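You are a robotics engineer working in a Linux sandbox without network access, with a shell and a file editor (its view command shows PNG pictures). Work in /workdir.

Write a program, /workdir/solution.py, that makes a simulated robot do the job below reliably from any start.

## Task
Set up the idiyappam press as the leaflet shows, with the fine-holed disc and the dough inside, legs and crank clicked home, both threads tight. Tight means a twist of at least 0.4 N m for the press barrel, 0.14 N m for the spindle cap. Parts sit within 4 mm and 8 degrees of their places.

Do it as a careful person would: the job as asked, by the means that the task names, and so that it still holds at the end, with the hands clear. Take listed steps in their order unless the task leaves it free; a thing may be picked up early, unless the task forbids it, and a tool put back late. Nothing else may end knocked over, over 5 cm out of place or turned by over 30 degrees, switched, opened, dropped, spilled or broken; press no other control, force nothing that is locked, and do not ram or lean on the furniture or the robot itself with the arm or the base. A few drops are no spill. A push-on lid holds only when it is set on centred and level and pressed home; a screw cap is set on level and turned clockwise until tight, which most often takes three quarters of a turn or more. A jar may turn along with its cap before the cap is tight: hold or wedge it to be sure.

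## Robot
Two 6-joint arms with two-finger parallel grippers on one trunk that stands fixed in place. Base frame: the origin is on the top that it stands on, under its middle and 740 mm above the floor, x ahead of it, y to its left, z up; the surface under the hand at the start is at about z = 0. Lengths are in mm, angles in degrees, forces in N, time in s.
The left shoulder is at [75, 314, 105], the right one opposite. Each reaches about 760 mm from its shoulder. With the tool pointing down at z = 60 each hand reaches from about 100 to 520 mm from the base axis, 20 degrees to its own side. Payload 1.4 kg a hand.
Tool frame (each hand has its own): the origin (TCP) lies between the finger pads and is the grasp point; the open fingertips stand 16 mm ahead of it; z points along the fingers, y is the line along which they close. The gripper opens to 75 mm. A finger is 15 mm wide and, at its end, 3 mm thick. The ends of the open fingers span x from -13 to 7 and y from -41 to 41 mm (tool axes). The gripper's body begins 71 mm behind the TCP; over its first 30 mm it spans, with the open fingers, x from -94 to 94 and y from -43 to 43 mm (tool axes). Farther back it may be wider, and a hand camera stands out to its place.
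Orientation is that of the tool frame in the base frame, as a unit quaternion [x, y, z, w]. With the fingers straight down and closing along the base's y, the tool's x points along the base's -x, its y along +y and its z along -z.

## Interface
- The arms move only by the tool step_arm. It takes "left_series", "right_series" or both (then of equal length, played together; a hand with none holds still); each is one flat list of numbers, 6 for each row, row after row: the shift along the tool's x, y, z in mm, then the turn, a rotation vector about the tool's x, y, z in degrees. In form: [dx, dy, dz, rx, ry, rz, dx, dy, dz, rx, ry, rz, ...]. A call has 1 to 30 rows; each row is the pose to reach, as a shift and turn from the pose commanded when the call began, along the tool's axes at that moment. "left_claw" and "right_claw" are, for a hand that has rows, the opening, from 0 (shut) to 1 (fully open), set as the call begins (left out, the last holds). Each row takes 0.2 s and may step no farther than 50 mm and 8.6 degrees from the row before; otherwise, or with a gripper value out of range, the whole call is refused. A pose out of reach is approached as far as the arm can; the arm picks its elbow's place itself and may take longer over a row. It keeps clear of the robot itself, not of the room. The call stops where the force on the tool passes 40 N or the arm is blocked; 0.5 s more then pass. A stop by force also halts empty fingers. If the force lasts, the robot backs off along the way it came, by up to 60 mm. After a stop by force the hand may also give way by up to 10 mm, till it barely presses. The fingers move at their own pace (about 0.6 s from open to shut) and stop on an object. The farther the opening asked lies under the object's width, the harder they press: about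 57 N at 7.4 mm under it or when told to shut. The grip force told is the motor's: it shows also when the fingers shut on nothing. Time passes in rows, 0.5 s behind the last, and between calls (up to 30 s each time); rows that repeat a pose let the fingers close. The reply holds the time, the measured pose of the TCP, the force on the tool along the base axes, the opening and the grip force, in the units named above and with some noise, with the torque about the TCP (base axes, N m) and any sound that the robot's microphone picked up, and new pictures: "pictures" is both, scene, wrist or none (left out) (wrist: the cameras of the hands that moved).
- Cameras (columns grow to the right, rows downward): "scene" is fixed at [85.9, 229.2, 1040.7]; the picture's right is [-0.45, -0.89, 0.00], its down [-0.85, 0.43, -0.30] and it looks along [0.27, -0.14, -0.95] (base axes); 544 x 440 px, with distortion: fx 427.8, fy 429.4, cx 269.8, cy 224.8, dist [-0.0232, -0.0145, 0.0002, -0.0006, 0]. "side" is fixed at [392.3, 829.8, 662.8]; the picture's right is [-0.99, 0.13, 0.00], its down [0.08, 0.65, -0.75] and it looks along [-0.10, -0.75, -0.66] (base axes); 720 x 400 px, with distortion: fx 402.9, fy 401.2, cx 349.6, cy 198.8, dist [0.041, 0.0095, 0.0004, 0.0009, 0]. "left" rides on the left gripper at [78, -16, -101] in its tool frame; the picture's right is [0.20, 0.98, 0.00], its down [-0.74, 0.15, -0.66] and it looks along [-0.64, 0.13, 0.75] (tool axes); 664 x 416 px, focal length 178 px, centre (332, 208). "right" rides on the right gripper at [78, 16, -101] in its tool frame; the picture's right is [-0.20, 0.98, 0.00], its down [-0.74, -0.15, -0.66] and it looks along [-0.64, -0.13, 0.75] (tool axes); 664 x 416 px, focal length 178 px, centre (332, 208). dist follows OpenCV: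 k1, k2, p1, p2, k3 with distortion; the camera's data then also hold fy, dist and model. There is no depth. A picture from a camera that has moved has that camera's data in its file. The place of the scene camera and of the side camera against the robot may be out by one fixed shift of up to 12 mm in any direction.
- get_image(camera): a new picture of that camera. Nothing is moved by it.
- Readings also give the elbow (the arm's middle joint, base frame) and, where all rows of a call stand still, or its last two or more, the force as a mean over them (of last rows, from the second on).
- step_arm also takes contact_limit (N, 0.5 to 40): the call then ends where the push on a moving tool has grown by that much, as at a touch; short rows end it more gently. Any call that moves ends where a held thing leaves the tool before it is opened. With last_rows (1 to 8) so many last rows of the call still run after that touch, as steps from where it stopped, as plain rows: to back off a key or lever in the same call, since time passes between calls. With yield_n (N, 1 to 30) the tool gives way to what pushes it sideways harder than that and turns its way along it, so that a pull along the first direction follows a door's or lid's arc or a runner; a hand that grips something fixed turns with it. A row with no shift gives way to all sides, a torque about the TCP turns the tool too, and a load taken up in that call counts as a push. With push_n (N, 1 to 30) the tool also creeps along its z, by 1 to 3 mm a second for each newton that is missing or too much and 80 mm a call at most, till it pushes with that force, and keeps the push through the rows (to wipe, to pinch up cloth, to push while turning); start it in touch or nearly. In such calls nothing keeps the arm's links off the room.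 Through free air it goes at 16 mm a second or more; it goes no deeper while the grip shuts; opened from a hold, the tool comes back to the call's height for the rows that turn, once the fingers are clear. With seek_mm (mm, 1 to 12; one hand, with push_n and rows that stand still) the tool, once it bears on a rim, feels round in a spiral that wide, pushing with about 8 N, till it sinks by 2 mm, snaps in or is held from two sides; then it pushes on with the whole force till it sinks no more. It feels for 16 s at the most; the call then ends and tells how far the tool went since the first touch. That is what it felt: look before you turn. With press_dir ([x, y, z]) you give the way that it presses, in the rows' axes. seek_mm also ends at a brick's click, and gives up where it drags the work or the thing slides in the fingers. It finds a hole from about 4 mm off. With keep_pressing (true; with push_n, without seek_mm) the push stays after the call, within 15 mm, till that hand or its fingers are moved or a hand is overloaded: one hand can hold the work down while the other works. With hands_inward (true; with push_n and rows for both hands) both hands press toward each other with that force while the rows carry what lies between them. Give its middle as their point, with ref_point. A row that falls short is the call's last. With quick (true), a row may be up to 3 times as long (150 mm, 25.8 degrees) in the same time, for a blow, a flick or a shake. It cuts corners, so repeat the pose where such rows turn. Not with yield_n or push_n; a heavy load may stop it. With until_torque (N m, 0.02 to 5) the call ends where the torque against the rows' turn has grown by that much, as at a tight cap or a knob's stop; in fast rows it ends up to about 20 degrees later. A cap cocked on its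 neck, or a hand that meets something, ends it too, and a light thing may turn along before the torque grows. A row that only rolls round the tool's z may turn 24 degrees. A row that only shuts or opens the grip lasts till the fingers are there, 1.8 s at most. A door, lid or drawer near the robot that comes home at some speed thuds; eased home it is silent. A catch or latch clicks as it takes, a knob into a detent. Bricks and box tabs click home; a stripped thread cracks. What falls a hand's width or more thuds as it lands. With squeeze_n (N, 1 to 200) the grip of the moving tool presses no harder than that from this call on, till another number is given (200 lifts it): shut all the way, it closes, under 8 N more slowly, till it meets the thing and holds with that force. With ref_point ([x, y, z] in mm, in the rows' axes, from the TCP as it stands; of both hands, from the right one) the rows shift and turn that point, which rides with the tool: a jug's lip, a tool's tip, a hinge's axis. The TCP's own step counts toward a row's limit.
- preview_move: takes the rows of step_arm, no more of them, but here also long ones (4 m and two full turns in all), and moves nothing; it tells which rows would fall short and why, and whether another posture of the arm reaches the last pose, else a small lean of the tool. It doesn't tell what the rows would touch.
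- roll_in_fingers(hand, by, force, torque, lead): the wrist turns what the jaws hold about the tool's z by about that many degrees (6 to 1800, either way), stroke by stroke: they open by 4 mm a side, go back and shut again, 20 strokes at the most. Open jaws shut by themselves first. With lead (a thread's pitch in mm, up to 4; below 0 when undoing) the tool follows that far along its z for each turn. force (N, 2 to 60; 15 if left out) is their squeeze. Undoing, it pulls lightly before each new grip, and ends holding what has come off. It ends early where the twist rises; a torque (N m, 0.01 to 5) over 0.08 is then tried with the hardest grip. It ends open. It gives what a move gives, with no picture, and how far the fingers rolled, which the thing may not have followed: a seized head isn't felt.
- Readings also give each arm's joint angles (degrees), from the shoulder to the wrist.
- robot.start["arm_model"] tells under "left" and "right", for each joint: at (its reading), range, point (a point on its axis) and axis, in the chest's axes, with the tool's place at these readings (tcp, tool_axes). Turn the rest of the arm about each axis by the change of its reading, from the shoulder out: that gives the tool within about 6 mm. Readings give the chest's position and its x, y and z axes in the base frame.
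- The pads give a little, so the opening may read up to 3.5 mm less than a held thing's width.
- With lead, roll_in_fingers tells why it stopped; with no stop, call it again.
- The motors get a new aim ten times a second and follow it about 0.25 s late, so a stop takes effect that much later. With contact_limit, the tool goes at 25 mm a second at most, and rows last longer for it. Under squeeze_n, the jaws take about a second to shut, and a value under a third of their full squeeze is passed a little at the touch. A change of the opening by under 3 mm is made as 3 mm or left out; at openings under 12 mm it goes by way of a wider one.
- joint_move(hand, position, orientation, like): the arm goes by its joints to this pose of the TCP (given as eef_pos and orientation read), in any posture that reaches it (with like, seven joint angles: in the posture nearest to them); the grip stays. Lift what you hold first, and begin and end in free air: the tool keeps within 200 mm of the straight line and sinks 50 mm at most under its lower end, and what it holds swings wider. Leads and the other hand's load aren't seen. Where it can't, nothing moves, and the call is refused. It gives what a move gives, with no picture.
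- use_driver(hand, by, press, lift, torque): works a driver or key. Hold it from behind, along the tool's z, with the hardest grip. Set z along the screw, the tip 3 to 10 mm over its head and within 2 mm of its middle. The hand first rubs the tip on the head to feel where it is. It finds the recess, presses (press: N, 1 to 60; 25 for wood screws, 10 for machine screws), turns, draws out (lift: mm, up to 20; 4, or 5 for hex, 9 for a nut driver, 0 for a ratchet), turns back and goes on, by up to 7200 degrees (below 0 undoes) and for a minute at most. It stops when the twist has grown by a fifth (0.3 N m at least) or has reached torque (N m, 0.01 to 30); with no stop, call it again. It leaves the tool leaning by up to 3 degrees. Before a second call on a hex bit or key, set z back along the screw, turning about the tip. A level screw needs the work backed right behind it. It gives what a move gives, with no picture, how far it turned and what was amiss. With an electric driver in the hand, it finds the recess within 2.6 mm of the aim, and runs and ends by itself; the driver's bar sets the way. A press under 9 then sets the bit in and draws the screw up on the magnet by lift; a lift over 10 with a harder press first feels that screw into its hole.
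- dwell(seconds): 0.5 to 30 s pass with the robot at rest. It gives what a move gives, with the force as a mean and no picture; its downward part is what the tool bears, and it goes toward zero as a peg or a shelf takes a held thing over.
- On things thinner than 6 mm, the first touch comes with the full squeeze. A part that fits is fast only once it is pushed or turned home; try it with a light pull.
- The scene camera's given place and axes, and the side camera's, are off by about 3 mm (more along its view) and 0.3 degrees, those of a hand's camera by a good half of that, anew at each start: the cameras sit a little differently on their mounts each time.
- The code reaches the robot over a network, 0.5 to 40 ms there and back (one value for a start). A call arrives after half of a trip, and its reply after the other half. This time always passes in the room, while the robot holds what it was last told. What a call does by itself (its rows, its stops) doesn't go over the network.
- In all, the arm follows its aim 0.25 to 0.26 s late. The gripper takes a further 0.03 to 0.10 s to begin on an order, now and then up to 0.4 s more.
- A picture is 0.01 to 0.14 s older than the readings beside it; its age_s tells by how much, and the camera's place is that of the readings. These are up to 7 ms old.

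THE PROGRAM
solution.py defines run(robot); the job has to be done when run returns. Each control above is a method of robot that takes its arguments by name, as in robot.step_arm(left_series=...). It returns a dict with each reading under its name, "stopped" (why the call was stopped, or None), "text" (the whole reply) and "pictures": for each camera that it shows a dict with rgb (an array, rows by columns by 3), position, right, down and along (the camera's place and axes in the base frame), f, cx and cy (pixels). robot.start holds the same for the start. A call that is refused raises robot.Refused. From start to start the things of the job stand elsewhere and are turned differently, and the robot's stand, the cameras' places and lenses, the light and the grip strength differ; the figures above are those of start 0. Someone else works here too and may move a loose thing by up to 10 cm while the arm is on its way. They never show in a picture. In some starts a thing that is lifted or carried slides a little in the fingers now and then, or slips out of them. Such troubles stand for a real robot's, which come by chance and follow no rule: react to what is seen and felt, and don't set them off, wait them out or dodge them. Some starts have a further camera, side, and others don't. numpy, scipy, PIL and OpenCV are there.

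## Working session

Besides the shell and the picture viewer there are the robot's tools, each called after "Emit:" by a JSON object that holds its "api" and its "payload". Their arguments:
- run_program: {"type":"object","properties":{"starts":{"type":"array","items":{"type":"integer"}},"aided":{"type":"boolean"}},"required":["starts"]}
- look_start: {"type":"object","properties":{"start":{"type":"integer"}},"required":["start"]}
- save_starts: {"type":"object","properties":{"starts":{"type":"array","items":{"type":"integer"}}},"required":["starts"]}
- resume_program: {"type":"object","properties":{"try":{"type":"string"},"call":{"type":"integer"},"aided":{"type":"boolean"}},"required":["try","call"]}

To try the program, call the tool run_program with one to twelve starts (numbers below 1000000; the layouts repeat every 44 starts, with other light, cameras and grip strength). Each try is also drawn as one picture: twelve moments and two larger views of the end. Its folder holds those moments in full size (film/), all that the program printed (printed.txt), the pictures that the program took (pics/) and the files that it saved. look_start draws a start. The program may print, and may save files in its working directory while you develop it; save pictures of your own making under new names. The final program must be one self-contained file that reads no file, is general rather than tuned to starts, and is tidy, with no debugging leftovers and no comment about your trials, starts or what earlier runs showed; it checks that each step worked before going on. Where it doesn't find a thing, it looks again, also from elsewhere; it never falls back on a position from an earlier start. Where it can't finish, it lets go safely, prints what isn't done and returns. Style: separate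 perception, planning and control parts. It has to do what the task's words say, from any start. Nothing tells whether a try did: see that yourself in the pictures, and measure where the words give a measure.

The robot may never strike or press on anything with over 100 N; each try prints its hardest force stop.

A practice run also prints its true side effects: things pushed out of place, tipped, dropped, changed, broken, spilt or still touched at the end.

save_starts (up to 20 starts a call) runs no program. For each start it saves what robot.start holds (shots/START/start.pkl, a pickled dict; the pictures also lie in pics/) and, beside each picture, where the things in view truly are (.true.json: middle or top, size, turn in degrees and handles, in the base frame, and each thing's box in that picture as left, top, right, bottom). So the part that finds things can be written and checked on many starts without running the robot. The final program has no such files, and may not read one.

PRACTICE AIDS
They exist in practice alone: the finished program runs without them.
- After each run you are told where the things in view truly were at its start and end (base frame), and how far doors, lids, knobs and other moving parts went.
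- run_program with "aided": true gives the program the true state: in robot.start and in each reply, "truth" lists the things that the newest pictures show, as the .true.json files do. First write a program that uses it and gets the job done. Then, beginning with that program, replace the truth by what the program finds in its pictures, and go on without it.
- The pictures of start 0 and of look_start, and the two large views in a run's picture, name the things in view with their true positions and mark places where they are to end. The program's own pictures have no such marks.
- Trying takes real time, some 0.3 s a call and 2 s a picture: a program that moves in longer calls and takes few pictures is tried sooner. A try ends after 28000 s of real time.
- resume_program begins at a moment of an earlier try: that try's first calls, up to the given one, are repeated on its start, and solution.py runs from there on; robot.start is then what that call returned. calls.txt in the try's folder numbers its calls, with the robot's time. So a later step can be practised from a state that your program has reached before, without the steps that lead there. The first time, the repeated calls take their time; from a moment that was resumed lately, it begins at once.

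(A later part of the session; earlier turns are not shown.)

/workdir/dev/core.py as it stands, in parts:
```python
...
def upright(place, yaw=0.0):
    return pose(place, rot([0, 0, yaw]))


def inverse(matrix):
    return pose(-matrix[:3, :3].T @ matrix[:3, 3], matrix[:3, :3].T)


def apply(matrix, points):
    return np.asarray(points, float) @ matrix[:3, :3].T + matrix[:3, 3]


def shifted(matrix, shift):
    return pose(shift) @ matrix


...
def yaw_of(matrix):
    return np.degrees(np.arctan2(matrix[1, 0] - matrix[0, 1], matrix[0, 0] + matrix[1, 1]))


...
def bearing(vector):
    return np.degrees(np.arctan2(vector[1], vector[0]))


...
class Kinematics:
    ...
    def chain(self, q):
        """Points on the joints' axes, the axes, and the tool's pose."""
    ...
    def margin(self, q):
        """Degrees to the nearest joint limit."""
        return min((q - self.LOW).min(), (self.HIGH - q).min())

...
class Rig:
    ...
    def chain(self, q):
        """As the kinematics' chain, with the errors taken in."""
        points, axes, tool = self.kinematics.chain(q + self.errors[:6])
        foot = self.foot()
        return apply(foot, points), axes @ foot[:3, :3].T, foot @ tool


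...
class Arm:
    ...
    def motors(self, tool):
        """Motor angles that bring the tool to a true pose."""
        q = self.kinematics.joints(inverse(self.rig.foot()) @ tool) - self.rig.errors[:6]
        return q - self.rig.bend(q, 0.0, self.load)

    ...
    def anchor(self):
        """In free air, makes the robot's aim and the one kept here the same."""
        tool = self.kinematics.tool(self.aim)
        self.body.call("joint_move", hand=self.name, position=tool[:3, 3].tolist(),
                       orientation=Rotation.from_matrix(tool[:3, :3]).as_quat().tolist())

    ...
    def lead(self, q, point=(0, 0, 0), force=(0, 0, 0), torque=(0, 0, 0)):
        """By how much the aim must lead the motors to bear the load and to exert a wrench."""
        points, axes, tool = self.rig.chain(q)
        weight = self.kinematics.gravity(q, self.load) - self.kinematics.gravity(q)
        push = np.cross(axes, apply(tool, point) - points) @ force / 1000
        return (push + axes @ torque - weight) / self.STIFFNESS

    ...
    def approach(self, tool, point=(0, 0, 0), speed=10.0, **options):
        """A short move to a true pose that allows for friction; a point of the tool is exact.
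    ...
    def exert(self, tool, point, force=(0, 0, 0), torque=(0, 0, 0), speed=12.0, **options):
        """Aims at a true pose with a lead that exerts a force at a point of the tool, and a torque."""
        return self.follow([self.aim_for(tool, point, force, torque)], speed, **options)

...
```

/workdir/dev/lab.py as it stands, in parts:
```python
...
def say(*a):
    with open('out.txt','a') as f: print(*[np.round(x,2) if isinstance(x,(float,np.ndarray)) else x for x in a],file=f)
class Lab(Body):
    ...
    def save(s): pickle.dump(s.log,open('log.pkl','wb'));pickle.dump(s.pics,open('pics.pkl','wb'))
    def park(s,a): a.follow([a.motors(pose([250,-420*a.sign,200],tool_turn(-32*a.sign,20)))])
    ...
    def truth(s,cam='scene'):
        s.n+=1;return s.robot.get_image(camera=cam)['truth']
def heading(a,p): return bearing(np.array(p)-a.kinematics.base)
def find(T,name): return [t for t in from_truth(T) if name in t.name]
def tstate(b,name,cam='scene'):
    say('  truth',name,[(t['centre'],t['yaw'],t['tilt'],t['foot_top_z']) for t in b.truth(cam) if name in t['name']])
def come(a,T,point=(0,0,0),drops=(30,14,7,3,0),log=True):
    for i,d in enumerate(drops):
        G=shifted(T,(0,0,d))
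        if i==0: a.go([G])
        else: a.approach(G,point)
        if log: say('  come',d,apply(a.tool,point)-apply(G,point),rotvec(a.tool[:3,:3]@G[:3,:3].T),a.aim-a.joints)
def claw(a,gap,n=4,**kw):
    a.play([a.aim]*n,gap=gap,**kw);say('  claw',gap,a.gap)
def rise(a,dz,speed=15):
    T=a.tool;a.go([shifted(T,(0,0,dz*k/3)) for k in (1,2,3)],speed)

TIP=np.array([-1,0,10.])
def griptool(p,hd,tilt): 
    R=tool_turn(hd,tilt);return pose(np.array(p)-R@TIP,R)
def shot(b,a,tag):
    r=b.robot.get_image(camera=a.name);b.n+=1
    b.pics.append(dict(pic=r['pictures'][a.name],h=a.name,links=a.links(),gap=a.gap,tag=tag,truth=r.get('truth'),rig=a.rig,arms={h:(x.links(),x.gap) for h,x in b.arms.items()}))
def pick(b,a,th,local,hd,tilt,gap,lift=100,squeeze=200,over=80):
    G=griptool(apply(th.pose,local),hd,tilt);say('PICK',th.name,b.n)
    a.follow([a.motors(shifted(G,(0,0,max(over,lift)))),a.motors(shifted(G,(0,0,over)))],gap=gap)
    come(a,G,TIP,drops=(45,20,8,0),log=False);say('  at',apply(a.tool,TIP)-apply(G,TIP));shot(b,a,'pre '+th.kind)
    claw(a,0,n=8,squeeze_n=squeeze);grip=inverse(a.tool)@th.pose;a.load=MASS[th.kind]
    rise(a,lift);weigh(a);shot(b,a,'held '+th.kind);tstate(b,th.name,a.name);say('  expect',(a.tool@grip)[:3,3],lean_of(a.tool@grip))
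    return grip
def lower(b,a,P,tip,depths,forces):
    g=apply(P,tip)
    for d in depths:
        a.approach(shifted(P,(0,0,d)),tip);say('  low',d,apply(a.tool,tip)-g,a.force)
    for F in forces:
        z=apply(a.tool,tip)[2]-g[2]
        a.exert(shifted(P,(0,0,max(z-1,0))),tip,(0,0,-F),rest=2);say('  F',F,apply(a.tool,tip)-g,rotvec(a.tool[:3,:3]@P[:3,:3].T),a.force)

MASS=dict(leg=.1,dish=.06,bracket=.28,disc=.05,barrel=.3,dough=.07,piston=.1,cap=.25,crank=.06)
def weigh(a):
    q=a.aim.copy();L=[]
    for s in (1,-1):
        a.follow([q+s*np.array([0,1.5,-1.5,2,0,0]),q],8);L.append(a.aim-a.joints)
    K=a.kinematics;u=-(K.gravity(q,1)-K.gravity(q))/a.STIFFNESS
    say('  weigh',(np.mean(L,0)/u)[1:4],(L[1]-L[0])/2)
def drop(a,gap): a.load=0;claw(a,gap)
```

Emit:
{"api": "resume_program", "payload": {"try": "008_start0", "call": 99, "aided": true}}

```text
start 0: the program ran to its end; ended at 238 s after 90 calls; force stops 0; side effects: none; picture: runs/010_start0/film.png
truly, at the start (base frame, mm): round press board middle [360.0, 74.0, 10.0], turned -86.0 degrees; noodle dish middle [302.0, 459.0, 14.0], turned -96.0 degrees; three-cornered bracket middle [291.0, 306.0, 15.0], turned -96.0 degrees; fine-holed disc middle [254.0, -168.0, 16.0], turned -98.0 degrees; rice dough roll middle [355.0, -92.0, 31.0], turned -98.0 degrees; brass piston middle [339.0, -169.0, 16.0], turned -98.0 degrees; press leg middle [441.0, 464.0, 54.0], turned -96.0 degrees; press leg middle [435.0, 410.0, 54.0], turned -96.0 degrees; press leg middle [430.0, 355.0, 54.0], turned -96.0 degrees; press barrel middle [436.0, -128.0, 44.0], turned -98.0 degrees; spindle cap middle [420.0, -241.0, 39.0], turned -98.0 degrees; press crank middle [325.0, -275.0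, 23.0], turned -98.0 degrees; dark tray middle [340.0, -199.0, 7.0], turned -98.0 degrees; slotted disc middle [243.0, -247.0, 16.0], turned -98.0 degrees; dark tray middle [333.0, 370.0, 10.0], turned -96.0 degrees; star-holed disc middle [264.0, -88.0, 16.0], turned -98.0 degrees
truly, at the end (base frame, mm): round press board middle [359.0, 75.0, 10.0], turned -87.0 degrees; noodle dish middle [362.0, 74.0, 30.0], turned -159.0 degrees; three-cornered bracket middle [373.0, 76.0, 101.0], turned -87.0 degrees; fine-holed disc middle [359.0, 75.0, 97.0], turned -80.0 degrees; rice dough roll middle [355.0, -92.0, 31.0], turned -98.0 degrees; brass piston middle [339.0, -169.0, 16.0], turned -98.0 degrees; press leg middle [325.0, 127.0, 54.0], turned -152.0 degrees; press leg middle [421.0, 79.0, 54.0], turned -144.0 degrees; press leg middle [331.0, 20.0, 54.0], turned -150.0 degrees; press barrel middle [436.0, -128.0, 44.0], turned -98.0 degrees; spindle cap middle [420.0, -241.0, 39.0], turned -98.0 degrees; press crank middle [325.0, -275.0, 23.0], turned -98.0 degrees; dark tray middle [333.0, 370.0, 10.0], turned -96.0 degrees; slotted disc middle [243.0, -247.0, 16.0], turned -98.0 degrees; dark tray middle [340.0, -199.0, 7.0], turned -98.0 degrees; star-holed disc middle [264.0, -88.0, 16.0], turned -98.0 degrees
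/workdir/dev/lab.py:70: RuntimeWarning: divide by zero encountered in divide
  say('  weigh',(np.mean(L,0)/u)[1:4],(L[1]-L[0])/2)
```

```bash
cd /workdir && cat $(ls -d runs/* | tail -1)/out.txt
```

```text
PICK noodle dish 3
  at [0.06 0.07 0.25]
  claw 0 2.9
  weigh [0.06 0.12 0.05] [-0.04  0.54 -0.51  0.4  -0.01 -0.03]
  truth noodle dish [([302.0, 459.0, 133.0], -98.0, 9, [113.0, 152.0])]
  expect [300.87 459.17 128.95] 0.39
  low 2 [ 2.54 -1.98  7.27] [1.2 0.5 5.4]
  F 1 [ 2.42 -1.73  7.6 ] [-0.78 -0.74 -0.29] [-0.7  1.6  1.9]
  claw 14 14.0
  weigh [0.05 0.07 0.01] [-0.02  0.41 -0.49  0.37  0.   -0.01]
  truth dish [([362.0, 74.0, 30.0], -159.0, 0, [20.0, 39.0])]
PICK three-cornered bracket 29
  at [-0.12  0.2   0.43]
  claw 0 57.2
  weigh [0.4  0.42 0.5 ] [ 0.08  0.45 -0.59  0.37  0.01  0.01]
  truth three-cornered bracket [([288.0, 306.0, 131.0], -96.0, 1, [119.0, 142.0])]
  expect [271.36 306.65 120.46] 0.7
  come 35 [-3.63  0.69  1.07] [-0.22  0.8  -0.71] [-0.06 -0.49 -0.49 -1.03 -0.85 -0.53]
  come 25 [-2.52  1.53 -0.77] [ 0.2   0.7  -0.08] [-0.27 -0.52 -0.13 -1.36 -0.62 -0.39]
  come 19 [-1.12  0.3  -1.08] [-0.    0.44 -0.01] [-0.24 -1.35 -0.16 -1.38 -0.61 -0.29]
  come 15 [-1.17  0.59 -1.55] [0.07 0.5  0.22] [ 0.24 -1.49 -0.2  -1.57 -0.52 -0.1 ]
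  come 15 [ 0.58  0.12 -1.31] [-0.09  0.18  0.31] [ 0.18 -1.5  -1.24 -1.22 -0.44 -0.09]
  truth bracket [([375.0, 76.0, 115.0], -87.0, 0, [104.0, 125.0])]
  low 11 [ 0.23 -0.42  9.86] [ 4.4 -1.5 -1.4]
  low 8 [-0.59 -0.13  7.01] [-1.9  0.9 -0.9]
  low 5 [-0.03 -0.64  5.48] [ 1.5 -1.9 -2.3]
  low 2 [-0.04 -0.51  1.57] [ 3.  -2.5 -2.2]
  F 3 [-1.53 -0.35 -0.13] [0.18 0.17 0.14] [ 1.2 -1.2  2.3]
  F 8 [-1.62  0.14 -0.65] [0.29 0.24 0.13] [ 1.7 -1.9  8.1]
  F 15 [-2.2   0.7  -1.16] [0.46 0.36 0.08] [ 1.9 -1.1 13.1]
  F 2 [-1.56 -0.25 -0.21] [0.11 0.18 0.1 ] [ 0.  -1.  -0.3]
  claw 72 72.3
  truth bracket [([373.0, 76.0, 101.0], -87.0, 0, [90.0, 111.0])]
  truth board [([359.0, 75.0, 10.0], -87.0, 0, [0.0, 20.0])]
PICK fine-holed disc 63
  at [-0.19 -0.32 -0.28]
  claw 0 45.8
  weigh [0.03 0.14 0.05] [ 0.05  0.32 -0.55  0.5   0.    0.01]
  truth fine-holed disc [([253.0, -168.0, 144.0], -98.0, 0, [142.0, 146.0])]
  expect [ 253.58 -168.85  141.79] 0.13
  come 22 [ 0.75 -1.67 -4.11] [-0.56  0.39 -0.25] [ 0.08 -0.51 -0.3  -0.25 -0.03 -0.03]
  come 12 [-0.22  0.12 -5.22] [-0.68  0.4  -0.07] [ 0.12 -1.47  0.51 -0.78 -0.09 -0.08]
  come 6 [-0.6  -0.33  0.25] [-0.22  0.14 -0.06] [ 0.14 -1.46  0.93 -1.23 -0.04 -0.08]
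  come 3 [-0.21  0.46 -0.92] [ 0.17 -0.18 -0.01] [ 0.12 -1.04 -0.05 -0.34 -0.04 -0.06]
  come 0 [ 0.13 -0.03  1.42] [ 0.2  -0.06 -0.09] [-0.13  0.63  0.09 -0.24  0.02 -0.07]
  come 0 [ 0.15 -0.01  1.28] [ 0.18 -0.05 -0.09] [-0.13  0.68  0.11 -0.25  0.02 -0.07]
  truth fine [([359.0, 75.0, 118.0], -80.0, 1, [116.0, 121.0])]
  claw 58 57.7
  truth fine [([359.0, 75.0, 97.0], -80.0, 0, [95.0, 99.0])]
  truth fine [([359.0, 75.0, 97.0], -80.0, 0, [95.0, 99.0])]
```

```bash
cd /workdir && export OMP_NUM_THREADS=1 && tail -2 runs/010_start0/calls.txt && sed -i 's/(np.mean(L,0)\/u)\[1:4\]/np.mean(L,0)[1:4]\/u[1:4]/; s/bracket=.28/bracket=.4/; s/\[0,1.5,-1.5,2,0,0\]/[0,-3,3,3,0,0]/' dev/lab.py && cat >> dev/lab.py <<'E'
def twist(a,axis):
    """vertical torque and force that the lags exert about a point"""
    points,axes,tool=a.rig.chain(a.joints);J=np.c_[np.cross(axes,axis-points)/1000,axes]
    w=np.linalg.solve(J,(a.aim-a.joints-a.lead(a.joints))*a.STIFFNESS);return w
def screw(b,a,c,tilt,name,gap,F=6,half=35,strokes=8,step=10,limit=1.5):
    z=apply(a.tool,TIP)[2];h0=heading(a,c);hd=bearing(a.tool[:3,2])
    for k in range(strokes):
        while hd>h0-half:
            hd-=step;z=apply(a.tool,TIP)[2]
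            a.exert(griptool([c[0],c[1],z],hd,tilt),TIP,(0,0,-F),speed=20,rest=1)
            p=apply(a.tool,TIP);w=twist(a,p);say('  s',k,round(hd-h0),round(bearing(a.tool[:3,2])-hd,1),p-c,w,a.force,a.torque)
            if -w[5]>limit: tstate(b,name,a.name);return
        a.exert(a.tool,TIP);drop(a,gap);tstate(b,name,a.name);tstate(b,'board')
        z=apply(a.tool,TIP)[2];hs=np.linspace(hd,h0+half,6)[1:];hd=h0+half
        a.go([griptool([c[0],c[1],z],h,tilt) for h in hs]);G=griptool([c[0],c[1],z],hd,tilt)
        a.approach(G,TIP);a.approach(G,TIP);say('  regrip',apply(a.tool,TIP)-c);claw(a,0)
E
cat > solution.py <<'E'
import sys; sys.path.insert(0,'/workdir/dev')
from lab import *
def run(robot):
    b=Lab(robot)
    for a in b.arms.values(): a.anchor()
    try: job(b)
    finally: b.save()
def job(b):
    a=b.R;T=b.truth();board=find(T,'board')[0];c=board.place*[1,1,0];by=yaw_of(board.pose)
    d=find(T,'barrel')[0];tilt=33;h1=heading(a,d.place)
    grip=pick(b,a,d,(0,0,71),h1,tilt,68,lift=125,over=50)
    P=upright(c+[0,0,111],yaw_of(d.pose)+heading(a,c)+35-h1)@inverse(grip);tip=grip[:3,3]
    a.go([shifted(P,(0,0,20))]);come(a,P,tip,(18,12,7,4,4));tstate(b,'barrel',a.name);shot(b,a,'over barrel')
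    lower(b,a,P,tip,(1,-2),(2,5,8));tstate(b,'barrel',a.name);a.load=0
    screw(b,a,c,tilt,'barrel',66,strokes=10,limit=.9)
    a.exert(a.tool,TIP);drop(a,68);rise(a,30);shot(b,a,'done barrel');b.park(a);tstate(b,'barrel')
E
```

```text
188 238.3 s step_arm
189 238.4 s get_image
```

Emit:
{"api": "resume_program", "payload": {"try": "010_start0", "call": 189, "aided": true}}

```text
start 0: the program ran to its end; ended at 288 s after 42 calls; force stops 0; side effects: none; picture: runs/011_start0/film.png
truly, at the start (base frame, mm): round press board middle [360.0, 74.0, 10.0], turned -86.0 degrees; noodle dish middle [302.0, 459.0, 14.0], turned -96.0 degrees; three-cornered bracket middle [291.0, 306.0, 15.0], turned -96.0 degrees; fine-holed disc middle [254.0, -168.0, 16.0], turned -98.0 degrees; rice dough roll middle [355.0, -92.0, 31.0], turned -98.0 degrees; brass piston middle [339.0, -169.0, 16.0], turned -98.0 degrees; press leg middle [441.0, 464.0, 54.0], turned -96.0 degrees; press leg middle [435.0, 410.0, 54.0], turned -96.0 degrees; press leg middle [430.0, 355.0, 54.0], turned -96.0 degrees; press barrel middle [436.0, -128.0, 44.0], turned -98.0 degrees; spindle cap middle [420.0, -241.0, 39.0], turned -98.0 degrees; press crank middle [325.0, -275.0, 23.0], turned -98.0 degrees; dark tray middle [340.0, -199.0, 7.0], turned -98.0 degrees; slotted disc middle [243.0, -247.0, 16.0], turned -98.0 degrees; dark tray middle [333.0, 370.0, 10.0], turned -96.0 degrees; star-holed disc middle [264.0, -88.0, 16.0], turned -98.0 degrees
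truly, at the end (base frame, mm): round press board middle [359.0, 75.0, 10.0], turned -87.0 degrees; noodle dish middle [362.0, 74.0, 30.0], turned -159.0 degrees; three-cornered bracket middle [374.0, 76.0, 101.0], turned -87.0 degrees; fine-holed disc middle [359.0, 75.0, 97.0], turned -81.0 degrees; rice dough roll middle [355.0, -92.0, 31.0], turned -98.0 degrees; brass piston middle [339.0, -169.0, 16.0], turned -98.0 degrees; press leg middle [325.0, 127.0, 54.0], turned -152.0 degrees; press leg middle [421.0, 79.0, 54.0], turned -144.0 degrees; press leg middle [331.0, 20.0, 54.0], turned -150.0 degrees; press barrel middle [356.0, 54.0, 145.0], turned -96.0 degrees; spindle cap middle [420.0, -241.0, 39.0], turned -98.0 degrees; press crank middle [325.0, -275.0, 23.0], turned -98.0 degrees; dark tray middle [333.0, 370.0, 10.0], turned -96.0 degrees; slotted disc middle [243.0, -247.0, 16.0], turned -98.0 degrees; dark tray middle [340.0, -199.0, 7.0], turned -98.0 degrees; star-holed disc middle [264.0, -88.0, 16.0], turned -98.0 degrees
```

```bash
cd /workdir && cat $(ls -d runs/* | tail -1)/out.txt
```

```text
PICK press barrel 3
  at [-0.53  0.04 -0.86]
  claw 0 47.3
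  weigh [0.34 0.28 0.27] [-0.02 -0.65  0.38  0.56  0.05  0.02]
  truth press barrel [([439.0, -125.0, 166.0], -98.0, 1, [125.0, 206.0])]
  expect [ 442.39 -103.61  126.11] 0.2
  come 18 [ 2.65 -1.36  5.45] [ 0.51 -0.5  -0.98] [ 0.15 -0.3  -0.71 -1.13 -0.74 -0.63]
  come 12 [ 0.49 -0.9  -5.52] [-0.6   0.2  -0.16] [ 0.29 -1.73 -1.05 -1.39 -0.73 -0.39]
  come 7 [-0.72  1.73  1.54] [-0.15 -0.24  0.17] [ 0.09 -2.17  0.39 -2.18 -0.74 -0.38]
  come 4 [-1.27  1.19  0.08] [ 0.02 -0.03  0.35] [-0.22 -2.08  0.12 -2.04 -0.45 -0.19]
  come 4 [0.6  0.13 0.36] [ 0.01 -0.26  0.25] [-0.25 -2.    0.04 -1.95 -0.52 -0.07]
  truth barrel [([376.0, 62.0, 155.0], -38.0, 0, [115.0, 195.0])]
  low 1 [-0.13  0.43  1.27] [ 3.5  2.8 -1.7]
  low -2 [0.48 0.24 0.1 ] [4.2 5.  0.8]
  F 2 [-0.41 -0.61 -2.45] [-0.21  0.13  0.32] [-4.5 -3.9 -7. ]
  F 5 [-2.02  0.21 -6.26] [-0.51  0.39  0.43] [-4.6 -3.5 -3.9]
  F 8 [-1.55 -0.78 -7.22] [-0.94  0.16  0.55] [-3.6 -2.2 -0.6]
  truth barrel [([375.0, 62.0, 145.0], -38.0, 0, [105.0, 185.0])]
  s 0 26 1.1 [ -1.01   0.22 173.84] [-1.2  -0.56 -6.67  0.27 -0.28 -0.3 ] [ 3.1  3.9 10.2] [-0.19  0.1   0.14]
  s 0 16 1.2 [ -2.11   1.26 173.77] [ -5.78  -6.41 -12.38   2.24  -1.64  -0.47] [ 3.9  4.1 10.5] [-0.26  0.02  0.12]
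  s 0 6 1.6 [ -1.66   0.83 173.69] [ -8.12  -9.18 -15.1    3.11  -2.44  -0.45] [2.1 2.9 8.9] [ 0.05 -0.19  0.14]
  s 0 -4 1.5 [ -1.14   0.23 173.78] [-2.68 -2.41 -8.72  0.85 -0.81 -0.27] [3.3 2.8 8.1] [-0.31  0.12  0.15]
  s 0 -14 1.3 [ -0.87  -0.06 173.38] [ 0.9   2.57 -4.   -0.73  0.42 -0.35] [-2.4 -4.   1.4] [-0.17 -0.05  0.12]
  s 0 -24 1.2 [ -0.15  -0.47 173.26] [ 8.07 14.64  6.33 -4.18  3.22 -1.16] [-2.5 -3.7  1.8] [-0.28 -0.01  0.14]
  truth barrel [([356.0, 54.0, 145.0], -96.0, 0, [105.0, 185.0])]
  claw 68 68.4
  truth barrel [([356.0, 54.0, 145.0], -96.0, 0, [105.0, 185.0])]
```

```bash
cd /workdir && export OMP_NUM_THREADS=1 && sed -i 's/p-c,w,a.force,a.torque)/p-c,(a.aim-a.joints)[3:],a.force,a.torque)/; s/if -w\[5\]>limit/if a.torque[2]>limit/' dev/lab.py && sed -i 's/strokes=10,limit=.9/strokes=12,limit=.85,step=14/' solution.py
```

```text
(no output)
```

Emit:
{"api": "resume_program", "payload": {"try": "010_start0", "call": 189, "aided": true}}

```text
start 0: the program ran to its end; ended at 475 s after 192 calls; force stops 0; side effects: none; picture: runs/012_start0/film.png
truly, at the start (base frame, mm): round press board middle [360.0, 74.0, 10.0], turned -86.0 degrees; noodle dish middle [302.0, 459.0, 14.0], turned -96.0 degrees; three-cornered bracket middle [291.0, 306.0, 15.0], turned -96.0 degrees; fine-holed disc middle [254.0, -168.0, 16.0], turned -98.0 degrees; rice dough roll middle [355.0, -92.0, 31.0], turned -98.0 degrees; brass piston middle [339.0, -169.0, 16.0], turned -98.0 degrees; press leg middle [441.0, 464.0, 54.0], turned -96.0 degrees; press leg middle [435.0, 410.0, 54.0], turned -96.0 degrees; press leg middle [430.0, 355.0, 54.0], turned -96.0 degrees; press barrel middle [436.0, -128.0, 44.0], turned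 -98.0 degrees; spindle cap middle [420.0, -241.0, 39.0], turned -98.0 degrees; press crank middle [325.0, -275.0, 23.0], turned -98.0 degrees; dark tray middle [340.0, -199.0, 7.0], turned -98.0 degrees; slotted disc middle [243.0, -247.0, 16.0], turned -98.0 degrees; dark tray middle [333.0, 370.0, 10.0], turned -96.0 degrees; star-holed disc middle [264.0, -88.0, 16.0], turned -98.0 degrees
truly, at the end (base frame, mm): round press board middle [359.0, 75.0, 10.0], turned -87.0 degrees; noodle dish middle [363.0, 74.0, 30.0], turned -160.0 degrees; three-cornered bracket middle [375.0, 76.0, 101.0], turned -88.0 degrees; fine-holed disc middle [360.0, 75.0, 97.0], turned -82.0 degrees; rice dough roll middle [355.0, -92.0, 31.0], turned -98.0 degrees; brass piston middle [339.0, -169.0, 16.0], turned -98.0 degrees; press leg middle [326.0, 127.0, 54.0], turned -153.0 degrees; press leg middle [421.0, 78.0, 54.0], turned -144.0 degrees; press leg middle [331.0, 20.0, 54.0], turned -150.0 degrees; press barrel middle [357.0, 54.0, 141.0], turned -95.0 degrees; spindle cap middle [420.0, -241.0, 39.0], turned -98.0 degrees; press crank middle [325.0, -275.0, 23.0], turned -98.0 degrees; dark tray middle [333.0, 370.0, 10.0], turned -96.0 degrees; slotted disc middle [243.0, -247.0, 16.0], turned -98.0 degrees; dark tray middle [340.0, -199.0, 7.0], turned -98.0 degrees; star-holed disc middle [264.0, -88.0, 16.0], turned -98.0 degrees
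```

```bash
cd /workdir && tail -n +17 $(ls -d runs/* | tail -1)/out.txt
```

```text
  F 8 [-1.77 -0.54 -6.91] [-0.84  0.44  0.31] [-0.7  0.6  3.3]
  truth barrel [([375.0, 62.0, 145.0], -38.0, 0, [105.0, 185.0])]
  s 0 22 1.6 [ -0.96  -0.68 172.12] [2.54 1.43 0.92] [ 3.5  3.6 10.1] [-0.22  0.01  0.1 ]
  s 0 8 1.6 [ -1.83  -0.13 171.77] [2.92 1.   0.8 ] [ 0.1 -1.2  6.3] [-0.04 -0.01  0.13]
  s 0 -6 1.5 [ -1.73  -0.11 171.87] [2.89 0.62 0.8 ] [2.2 2.4 8.2] [-0.29  0.18  0.1 ]
  s 0 -20 1.7 [ -2.14   0.11 171.59] [3.81 0.14 0.98] [-1.6 -3.4  2.2] [-0.15  0.11  0.17]
  s 0 -34 1.3 [ -1.36  -0.23 171.51] [ 3.38 -0.36  0.96] [-2.5 -4.5  2.9] [ 0.03 -0.14  0.12]
  s 0 -48 1.2 [  0.45  -1.26 171.67] [ 2.97 -0.58  1.15] [-0.5 -3.3  3.8] [-0.2  -0.02  0.1 ]
  claw 66 65.5
  truth barrel [([347.0, 56.0, 145.0], -120.0, 0, [105.0, 185.0])]
  truth board [([359.0, 75.0, 10.0], -87.0, 0, [0.0, 20.0])]
  regrip [  0.32   1.32 172.42]
  claw 0 47.3
  s 1 21 1.5 [ -1.09   3.16 170.29] [3.53 1.4  0.65] [-1.2 -2.5  3.7] [0.14 0.02 0.18]
  s 1 7 1.5 [  0.61   1.71 170.34] [3.61 1.06 0.9 ] [2.9 2.9 9. ] [-0.16  0.01  0.15]
  s 1 -7 1.4 [  0.6    1.69 170.18] [4.07 0.48 0.8 ] [2.4 2.6 8.8] [-0.15  0.08  0.1 ]
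  s 1 -21 0.9 [  1.4    0.96 169.77] [ 4.04 -0.2   0.79] [-2.1 -5.6  1.7] [ 0.09 -0.18  0.13]
  s 1 -35 1.0 [  1.38   0.54 170.12] [ 3.76 -0.81  0.91] [-1.4 -4.   1.5] [-0.13  0.02  0.11]
  claw 66 66.0
  truth barrel [([338.0, 78.0, 144.0], 172.0, 0, [104.0, 184.0])]
  truth board [([359.0, 75.0, 10.0], -87.0, 0, [0.0, 20.0])]
  regrip [ -1.11   0.44 173.57]
  claw 0 47.3
  s 2 21 1.7 [ -0.    -0.86 171.54] [2.28 1.5  1.46] [0.1 0.4 7.6] [ 0.12 -0.28  0.12]
  s 2 7 1.4 [ -0.77  -0.37 171.56] [2.69 0.95 0.94] [2.9 3.6 9.5] [-0.17 -0.01  0.11]
  s 2 -7 1.4 [ -1.42  -0.01 171.4 ] [2.95 0.53 0.99] [1.4 3.3 8.6] [-0.17  0.03  0.13]
  s 2 -21 1.5 [ -0.9   -0.39 171.06] [3.63 0.14 1.1 ] [-4.  -6.   0.5] [ 0.04 -0.28  0.16]
  s 2 -35 1.6 [ -1.92   0.58 171.2 ] [ 3.49 -0.35  1.32] [-3.6 -8.   0.8] [-0.11 -0.04  0.12]
  claw 66 66.0
  truth barrel [([353.0, 96.0, 144.0], 105.0, 0, [104.0, 184.0])]
  truth board [([359.0, 75.0, 10.0], -87.0, 0, [0.0, 20.0])]
  regrip [ -0.24  -0.1  172.52]
  claw 0 47.3
  s 3 21 1.3 [ -1.79   1.   171.2 ] [2.76 1.07 1.07] [ 0.  -0.6  4.6] [ 0.1  -0.19  0.13]
  s 3 7 1.5 [  0.19  -0.82 171.22] [2.55 1.06 1.53] [2.7 2.7 8.4] [ 0.   -0.21  0.11]
  s 3 -7 1.4 [ -0.39  -0.6  171.24] [2.98 0.6  1.31] [1.9 2.8 7. ] [-0.27  0.    0.13]
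  s 3 -21 1.0 [ -0.35  -0.51 170.79] [ 3.47 -0.05  1.09] [-2.9 -5.5  1.9] [ 0.01 -0.24  0.11]
  s 3 -35 1.2 [ -1.75   0.88 170.82] [ 3.2  -0.56  1.11] [-0.9 -2.   4.4] [-0.01 -0.12  0.15]
  claw 66 66.3
  truth barrel [([376.0, 88.0, 144.0], 37.0, 0, [104.0, 184.0])]
  truth board [([359.0, 75.0, 10.0], -87.0, 0, [0.0, 20.0])]
  regrip [ -0.54  -0.4  173.58]
  claw 0 47.3
  s 4 21 1.0 [ -1.35   0.54 171.61] [3.04 0.97 0.82] [3.1 3.2 8.7] [-0.11 -0.07  0.11]
  s 4 7 1.3 [ -1.01   0.15 171.29] [3.47 0.88 1.12] [1.2 0.1 6.9] [-0.06  0.02  0.12]
  s 4 -7 1.3 [ -0.24  -0.57 171.13] [3.39 0.48 1.18] [-1.4 -1.7  4.4] [-0.17 -0.13  0.12]
  s 4 -21 1.0 [ -1.33   0.38 171.12] [ 3.56 -0.19  0.93] [-2.6 -4.3  2.2] [-0.12 -0.05  0.11]
  s 4 -35 1.1 [ -1.41   0.81 171.29] [ 3.69 -0.82  1.04] [-3.5 -6.3  0.2] [ 0.04 -0.19  0.11]
  claw 66 66.3
  truth barrel [([377.0, 64.0, 143.0], -31.0, 0, [103.0, 183.0])]
  truth board [([359.0, 75.0, 10.0], -87.0, 0, [0.0, 20.0])]
  regrip [ -0.69  -0.76 170.76]
  claw 0 47.1
  s 5 21 1.2 [ -0.78  -0.25 170.07] [3.09 1.27 0.86] [3.2 3.2 9. ] [-0.26  0.01  0.13]
  s 5 7 1.3 [ -1.47   0.23 169.62] [2.54 0.78 0.86] [1.9 1.5 8.2] [ 0.11 -0.17  0.15]
  s 5 -7 1.3 [ -0.96  -0.3  169.56] [2.93 0.5  0.97] [1.2 1.4 7.3] [-0.3   0.08  0.13]
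  s 5 -21 1.3 [ -1.45   0.14 169.33] [3.23 0.02 1.06] [-3.3 -3.9  2. ] [ 0.1  -0.26  0.15]
  s 5 -35 1.2 [ -1.29   0.46 169.32] [ 3.28 -0.55  1.19] [-4.3 -7.6 -0.8] [ 0.   -0.24  0.17]
  claw 66 65.8
  truth barrel [([358.0, 54.0, 143.0], -94.0, 0, [103.0, 183.0])]
  truth board [([359.0, 75.0, 10.0], -87.0, 0, [0.0, 20.0])]
  regrip [ -0.08   0.11 168.63]
  claw 0 46.8
  s 6 21 1.7 [ -0.46  -0.09 167.87] [2.18 1.38 1.44] [3.2 2.7 8.1] [ 0.15 -0.28  0.15]
  s 6 7 1.1 [ -1.43   0.33 167.57] [3.16 0.67 0.83] [3.1 3.2 9.6] [-0.35  0.17  0.14]
  s 6 -7 1.5 [  0.01  -0.9  167.3 ] [3.3  0.65 1.33] [-1.5 -1.3  3.9] [-0.26  0.04  0.1 ]
  s 6 -21 1.2 [  0.67  -0.96 167.5 ] [3.79 0.02 1.29] [-0.7 -0.2  5.2] [ 0.18 -0.33  0.15]
  s 6 -35 0.6 [  0.15  -0.49 167.25] [ 2.84 -0.66  0.83] [-2.9 -5.3  0.6] [ 0.2  -0.34  0.15]
  claw 66 65.8
  truth barrel [([339.0, 69.0, 142.0], -163.0, 0, [102.0, 182.0])]
  truth board [([359.0, 75.0, 10.0], -87.0, 0, [0.0, 20.0])]
  regrip [ -0.69  -0.58 166.04]
  claw 0 46.8
  s 7 21 1.2 [ -0.57  -0.05 165.22] [3.35 1.34 0.67] [ 5.7  4.6 10.9] [-0.21  0.27  0.13]
  s 7 7 1.8 [ -0.52  -0.25 165.17] [3.2  1.24 1.2 ] [ 3.7  2.7 10.2] [-0.11  0.01  0.18]
  s 7 -7 1.4 [ -0.7   -0.26 164.93] [3.27 0.52 0.82] [0.9 1.7 6.8] [-0.1  -0.03  0.15]
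  s 7 -21 1.2 [ -0.76  -0.07 164.72] [3.25 0.03 0.87] [-3.4 -5.1  1.3] [ 0.17 -0.23  0.08]
  s 7 -35 1.3 [ -0.05  -0.15 164.52] [ 3.26 -0.32  1.21] [-4.5 -6.4  0.5] [ 0.07 -0.3   0.16]
  claw 66 65.8
  truth barrel [([346.0, 92.0, 142.0], 129.0, 0, [102.0, 182.0])]
  truth board [([359.0, 75.0, 10.0], -87.0, 0, [0.0, 20.0])]
  regrip [ -0.39   0.14 166.23]
  claw 0 47.3
  s 8 21 1.9 [ -0.35  -0.91 163.12] [2.06 1.51 1.46] [2.1 2.3 9.4] [ 0.01 -0.2   0.1 ]
  s 8 7 1.6 [ -0.75  -0.97 162.8 ] [2.92 1.1  1.13] [3.1 2.4 9.5] [-0.28  0.02  0.12]
  s 8 -7 1.7 [ -1.36  -0.63 162.66] [3.06 0.72 1.19] [2.  2.8 8.8] [-0.26  0.12  0.14]
  s 8 -21 1.5 [ -1.01  -0.42 162.54] [3.35 0.13 0.98] [-2.1 -4.9  2.9] [ 0.05 -0.23  0.11]
  s 8 -35 1.4 [ -0.9   -0.54 162.65] [ 3.47 -0.34  1.32] [-1.7 -3.7  3.6] [-0.28  0.17  0.18]
  claw 66 66.0
  truth barrel [([359.0, 96.0, 142.0], 89.0, 0, [102.0, 182.0])]
  truth board [([359.0, 75.0, 10.0], -87.0, 0, [0.0, 20.0])]
  regrip [ -0.14  -0.12 164.9 ]
  claw 0 47.1
  s 9 21 1.4 [ -0.68  -0.38 164.16] [2.6  1.24 1.46] [5.1 3.9 9.7] [-0.31 -0.01  0.16]
  s 9 7 1.4 [  0.27  -1.46 163.68] [2.69 0.99 1.45] [-1.1 -1.   5.4] [-0.21 -0.1   0.14]
  s 9 -7 1.2 [ -1.57   0.14 163.69] [2.96 0.34 1.07] [2.6 3.6 8.9] [-0.33  0.08  0.14]
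  s 9 -21 1.5 [ -0.66  -0.56 163.61] [3.79 0.05 1.6 ] [-1.8 -4.1  3.3] [-0.28 -0.02  0.13]
  s 9 -35 1.1 [  0.02  -0.75 163.62] [ 3.38 -0.47  1.51] [-1.9 -5.   0.9] [-0.1  -0.16  0.11]
  claw 66 66.0
  truth barrel [([379.0, 83.0, 141.0], 20.0, 0, [101.0, 181.0])]
  truth board [([359.0, 75.0, 10.0], -87.0, 0, [0.0, 20.0])]
  regrip [ -0.15   0.45 165.02]
  claw 0 47.1
  s 10 21 1.2 [ -0.41   0.87 164.14] [3.36 1.3  1.27] [4.2 3.9 9.2] [-0.28  0.11  0.12]
  s 10 7 1.4 [  1.26  -0.42 164.03] [3.2  1.06 1.42] [2.2 3.1 8.1] [-0.34  0.05  0.11]
  s 10 -7 1.4 [  0.72  -0.15 163.93] [3.17 0.6  1.3 ] [-0.7 -0.3  5.4] [-0.32  0.02  0.11]
  s 10 -21 1.3 [ -0.61   0.92 163.98] [ 3.81 -0.1   1.5 ] [1.7 1.5 4.2] [-0.34  0.12  0.18]
  s 10 -35 1.5 [  0.75  -0.04 163.71] [ 3.92 -0.42  1.91] [-0.9 -3.3  3.5] [-0.38  0.17  0.1 ]
  claw 66 65.8
  truth barrel [([373.0, 59.0, 141.0], -48.0, 0, [101.0, 181.0])]
  truth board [([359.0, 75.0, 10.0], -87.0, 0, [0.0, 20.0])]
  regrip [  0.29   0.11 165.95]
  claw 0 46.8
  s 11 21 1.6 [  0.44   0.29 164.28] [2.59 1.46 1.35] [-0.4 -0.1  4.6] [ 0.25 -0.31  0.12]
  s 11 7 1.4 [  0.03   0.72 164.13] [2.93 0.95 1.16] [1.9 0.9 7.8] [ 0.16 -0.21  0.13]
  s 11 -7 1.3 [ -0.4    0.55 164.03] [3.43 0.41 1.  ] [1.8 1.2 7.1] [-0.25  0.24  0.14]
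  s 11 -21 1.3 [  0.06   0.31 164.05] [ 4.33 -0.09  1.27] [-1.1 -3.3  3.5] [-0.29  0.09  0.12]
  s 11 -35 1.5 [  0.72  -0.44 164.06] [ 4.1  -0.47  1.45] [-1.8 -4.6  1.7] [-0.37  0.1   0.11]
  claw 66 65.8
  truth barrel [([357.0, 54.0, 141.0], -95.0, 0, [101.0, 181.0])]
  truth board [([359.0, 75.0, 10.0], -87.0, 0, [0.0, 20.0])]
  regrip [ -0.38  -0.38 163.54]
  claw 0 47.1
  claw 68 68.1
  truth barrel [([357.0, 54.0, 141.0], -95.0, 0, [101.0, 181.0])]
```

```bash
cd /workdir && export OMP_NUM_THREADS=1 && tail -1 runs/012_start0/calls.txt && cat >> dev/lab.py <<'E'
def screw(b,a,c,tilt,name,gap,z0,F=5,half=40,strokes=8,step=16,limit=.3,pitch=2,final=(),squeeze=200):
    h0=heading(a,c)
    for k in range(strokes):
        hd=h0+half;z=z0-k*2*half/360*pitch;G=griptool([c[0],c[1],z],hd,tilt)
        if k: a.go([griptool([c[0],c[1],z],h,tilt) for h in np.linspace(h0-half,hd,6)[1:]])
        else: a.go([shifted(G,(0,0,50)),shifted(G,(0,0,20))],gap=gap);a.approach(shifted(G,(0,0,8)),TIP)
        a.approach(G,TIP);a.approach(G,TIP);say('  regrip',apply(a.tool,TIP)-c,b.n);claw(a,0,squeeze_n=squeeze)
        while hd>h0-half+1:
            hd-=step;z=apply(a.tool,TIP)[2]
            a.exert(griptool([c[0],c[1],z],hd,tilt),TIP,(0,0,-F),speed=20,rest=1)
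            p=apply(a.tool,TIP);say('  s',k,round(hd-h0),round(bearing(a.tool[:3,2])-hd,1),p-c,(a.aim-a.joints)[3:],a.force,a.torque)
            if a.torque[2]>limit:
                tstate(b,name,a.name);tstate(b,'board')
                for F2,M in final:
                    T=a.tool;hd=bearing(T[:3,2]);a.exert(griptool([c[0],c[1],apply(T,TIP)[2]],hd,tilt),TIP,(0,0,-F2),(0,0,-M),rest=3)
                    say('  M',F2,M,round(bearing(a.tool[:3,2])-h0,1),apply(a.tool,TIP)-c,(a.aim-a.joints)[3:],a.force,a.torque,[t['yaw'] for t in b.truth(a.name) if name in t['name'] or 'board' in t['name'] or 'bracket' in t['name']])
                return
        a.exert(a.tool,TIP);drop(a,gap)
E
cat > solution.py <<'E'
import sys; sys.path.insert(0,'/workdir/dev')
from lab import *
def run(robot):
    b=Lab(robot)
    for a in b.arms.values(): a.anchor()
    try: job(b)
    finally: b.save()
def job(b):
    a=b.L;T=b.truth();board=find(T,'board')[0];c=board.place*[1,1,0];by=yaw_of(board.pose)
    screw(b,a,c,24,'barrel',68,173.5,strokes=10,half=48,step=12,final=[(5,.3),(5,.5),(10,.5),(15,.6),(20,.7),(20,.8),(25,1.0),(25,1.2),(25,1.5),(25,2)])
    a.exert(a.tool,TIP);drop(a,68);rise(a,30);shot(b,a,'done barrel');b.park(a);tstate(b,'barrel')
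E
```

```text
381 474.5 s get_image
```

Emit:
{"api": "resume_program", "payload": {"try": "012_start0", "call": 381, "aided": true}}

```text
start 0: the program crashed; ended at 479 s after 4 calls; force stops 0; side effects: none; picture: runs/013_start0/film.png
truly, at the start (base frame, mm): round press board middle [360.0, 74.0, 10.0], turned -86.0 degrees; noodle dish middle [302.0, 459.0, 14.0], turned -96.0 degrees; three-cornered bracket middle [291.0, 306.0, 15.0], turned -96.0 degrees; fine-holed disc middle [254.0, -168.0, 16.0], turned -98.0 degrees; rice dough roll middle [355.0, -92.0, 31.0], turned -98.0 degrees; brass piston middle [339.0, -169.0, 16.0], turned -98.0 degrees; press leg middle [441.0, 464.0, 54.0], turned -96.0 degrees; press leg middle [435.0, 410.0, 54.0], turned -96.0 degrees; press leg middle [430.0, 355.0, 54.0], turned -96.0 degrees; press barrel middle [436.0, -128.0, 44.0], turned -98.0 degrees; spindle cap middle [420.0, -241.0, 39.0], turned -98.0 degrees; press crank middle [325.0, -275.0, 23.0], turned -98.0 degrees; dark tray middle [340.0, -199.0, 7.0], turned -98.0 degrees; slotted disc middle [243.0, -247.0, 16.0], turned -98.0 degrees; dark tray middle [333.0, 370.0, 10.0], turned -96.0 degrees; star-holed disc middle [264.0, -88.0, 16.0], turned -98.0 degrees
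truly, at the end (base frame, mm): round press board middle [359.0, 75.0, 10.0], turned -87.0 degrees; noodle dish middle [363.0, 74.0, 30.0], turned -160.0 degrees; three-cornered bracket middle [375.0, 76.0, 101.0], turned -88.0 degrees; fine-holed disc middle [360.0, 75.0, 97.0], turned -82.0 degrees; rice dough roll middle [355.0, -92.0, 31.0], turned -98.0 degrees; brass piston middle [339.0, -169.0, 16.0], turned -98.0 degrees; press leg middle [326.0, 127.0, 54.0], turned -153.0 degrees; press leg middle [421.0, 78.0, 54.0], turned -144.0 degrees; press leg middle [331.0, 20.0, 54.0], turned -150.0 degrees; press barrel middle [357.0, 54.0, 141.0], turned -95.0 degrees; spindle cap middle [420.0, -241.0, 39.0], turned -98.0 degrees; press crank middle [325.0, -275.0, 23.0], turned -98.0 degrees; slotted disc middle [243.0, -247.0, 16.0], turned -98.0 degrees; dark tray middle [333.0, 370.0, 10.0], turned -96.0 degrees; dark tray middle [340.0, -199.0, 7.0], turned -98.0 degrees; press leaflet middle [619.0, 62.0, 133.0], turned -90.0 degrees
Traceback (most recent call last):
  File "solution.py", line 6, in run
    try: job(b)
         ~~~^^^
  File "solution.py", line 10, in job
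    screw(b,a,c,24,'barrel',68,173.5,strokes=10,half=48,step=12,final=[(5,.3),(5,.5),(10,.5),(15,.6),(20,.7),(20,.8),(25,1.0),(25,1.2),(25,1.5),(25,2)])
    ~~~~~^^^^^^^^^^^^^^^^^^^^^^^^^^^^^^^^^^^^^^^^^^^^^^^^^^^^^^^^^^^^^^^^^^^^^^^^^^^^^^^^^^^^^^^^^^^^^^^^^^^^^^^^^^^^^^^^^^^^^^^^^^^^^^^^^^^^^^^^^^^^^^^
  File "/workdir/dev/lab.py", line 93, in screw
    else: a.go([shifted(G,(0,0,50)),shifted(G,(0,0,20))],gap=gap);a.approach(shifted(G,(0,0,8)),TIP)
          ~~~~^^^^^^^^^^^^^^^^^^^^^^^^^^^^^^^^^^^^^^^^^^^^^^^^^^^
  File "/workdir/dev/core.py", line 692, in go
    return self.follow([self.aim_for(tool) for tool in tools], speed, **options)
           ~~~~~~~~~~~^^^^^^^^^^^^^^^^^^^^^^^^^^^^^^^^^^^^^^^^^^^^^^^^^^^^^^^^^^
  File "/workdir/dev/core.py", line 676, in follow
    return self.play(aims[1:] + aims[-1:] * rest, **options)
           ~~~~~~~~~^^^^^^^^^^^^^^^^^^^^^^^^^^^^^^^^^^^^^^^^
  File "/workdir/dev/core.py", line 653, in play
    raise Stopped(reply["stopped"] or "out of reach")
core.Stopped: out of reach
```

```bash
cd /workdir && cat $(ls -d runs/* | tail -1)/out.txt
```

```text
   > 4 None ['left hand out of reach, approached as far as the arm can: row 10 (row 10: joint 4 at its end (1 is at the shoulder); short by 11.0 mm and 1.0 degrees)']
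```

```bash
cd /workdir && export OMP_NUM_THREADS=1 && cat >> dev/lab.py <<'E'
def mintilt(a,pts,t0=15):
    return next(t for t in range(t0,70) if all(a.kinematics.margin(a.motors(griptool(p,h,t)))>1 for p,h in pts))
E
sed -i 's/    h0=heading(a,c)$/    h0=heading(a,c);tilt=mintilt(a,[([c[0],c[1],z0+d],h0+s*half) for d,s in ((25,1),(0,-1))]);say("tilt",tilt)/; s/a.go(\[shifted(G,(0,0,50)),shifted(G,(0,0,20))\],gap=gap)/a.go([griptool([c[0],c[1],z+70],h0+half,tilt+14),shifted(G,(0,0,22))],gap=gap)/' dev/lab.py
```

```text
(no output)
```

Emit:
{"api": "resume_program", "payload": {"try": "012_start0", "call": 381, "aided": true}}

```text
start 0: the program ran to its end; ended at 573 s after 81 calls; force stops 0; side effects: none; picture: runs/014_start0/film.png
truly, at the start (base frame, mm): round press board middle [360.0, 74.0, 10.0], turned -86.0 degrees; noodle dish middle [302.0, 459.0, 14.0], turned -96.0 degrees; three-cornered bracket middle [291.0, 306.0, 15.0], turned -96.0 degrees; fine-holed disc middle [254.0, -168.0, 16.0], turned -98.0 degrees; rice dough roll middle [355.0, -92.0, 31.0], turned -98.0 degrees; brass piston middle [339.0, -169.0, 16.0], turned -98.0 degrees; press leg middle [441.0, 464.0, 54.0], turned -96.0 degrees; press leg middle [435.0, 410.0, 54.0], turned -96.0 degrees; press leg middle [430.0, 355.0, 54.0], turned -96.0 degrees; press barrel middle [436.0, -128.0, 44.0], turned -98.0 degrees; spindle cap middle [420.0, -241.0, 39.0], turned -98.0 degrees; press crank middle [325.0, -275.0, 23.0], turned -98.0 degrees; dark tray middle [340.0, -199.0, 7.0], turned -98.0 degrees; slotted disc middle [243.0, -247.0, 16.0], turned -98.0 degrees; dark tray middle [333.0, 370.0, 10.0], turned -96.0 degrees; star-holed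 disc middle [264.0, -88.0, 16.0], turned -98.0 degrees
truly, at the end (base frame, mm): round press board middle [359.0, 74.0, 10.0], turned -88.0 degrees; noodle dish middle [362.0, 74.0, 30.0], turned -160.0 degrees; three-cornered bracket middle [375.0, 75.0, 101.0], turned -89.0 degrees; fine-holed disc middle [359.0, 74.0, 97.0], turned -82.0 degrees; rice dough roll middle [355.0, -92.0, 31.0], turned -98.0 degrees; brass piston middle [339.0, -169.0, 16.0], turned -98.0 degrees; press leg middle [326.0, 127.0, 54.0], turned -153.0 degrees; press leg middle [421.0, 77.0, 54.0], turned -145.0 degrees; press leg middle [330.0, 20.0, 54.0], turned -151.0 degrees; press barrel middle [372.0, 58.0, 139.0], turned -53.0 degrees; spindle cap middle [420.0, -241.0, 39.0], turned -98.0 degrees; press crank middle [325.0, -275.0, 23.0], turned -98.0 degrees; dark tray middle [333.0, 370.0, 10.0], turned -96.0 degrees; slotted disc middle [243.0, -247.0, 16.0], turned -98.0 degrees; dark tray middle [340.0, -199.0, 7.0], turned -98.0 degrees; star-holed disc middle [264.0, -88.0, 16.0], turned -98.0 degrees
```

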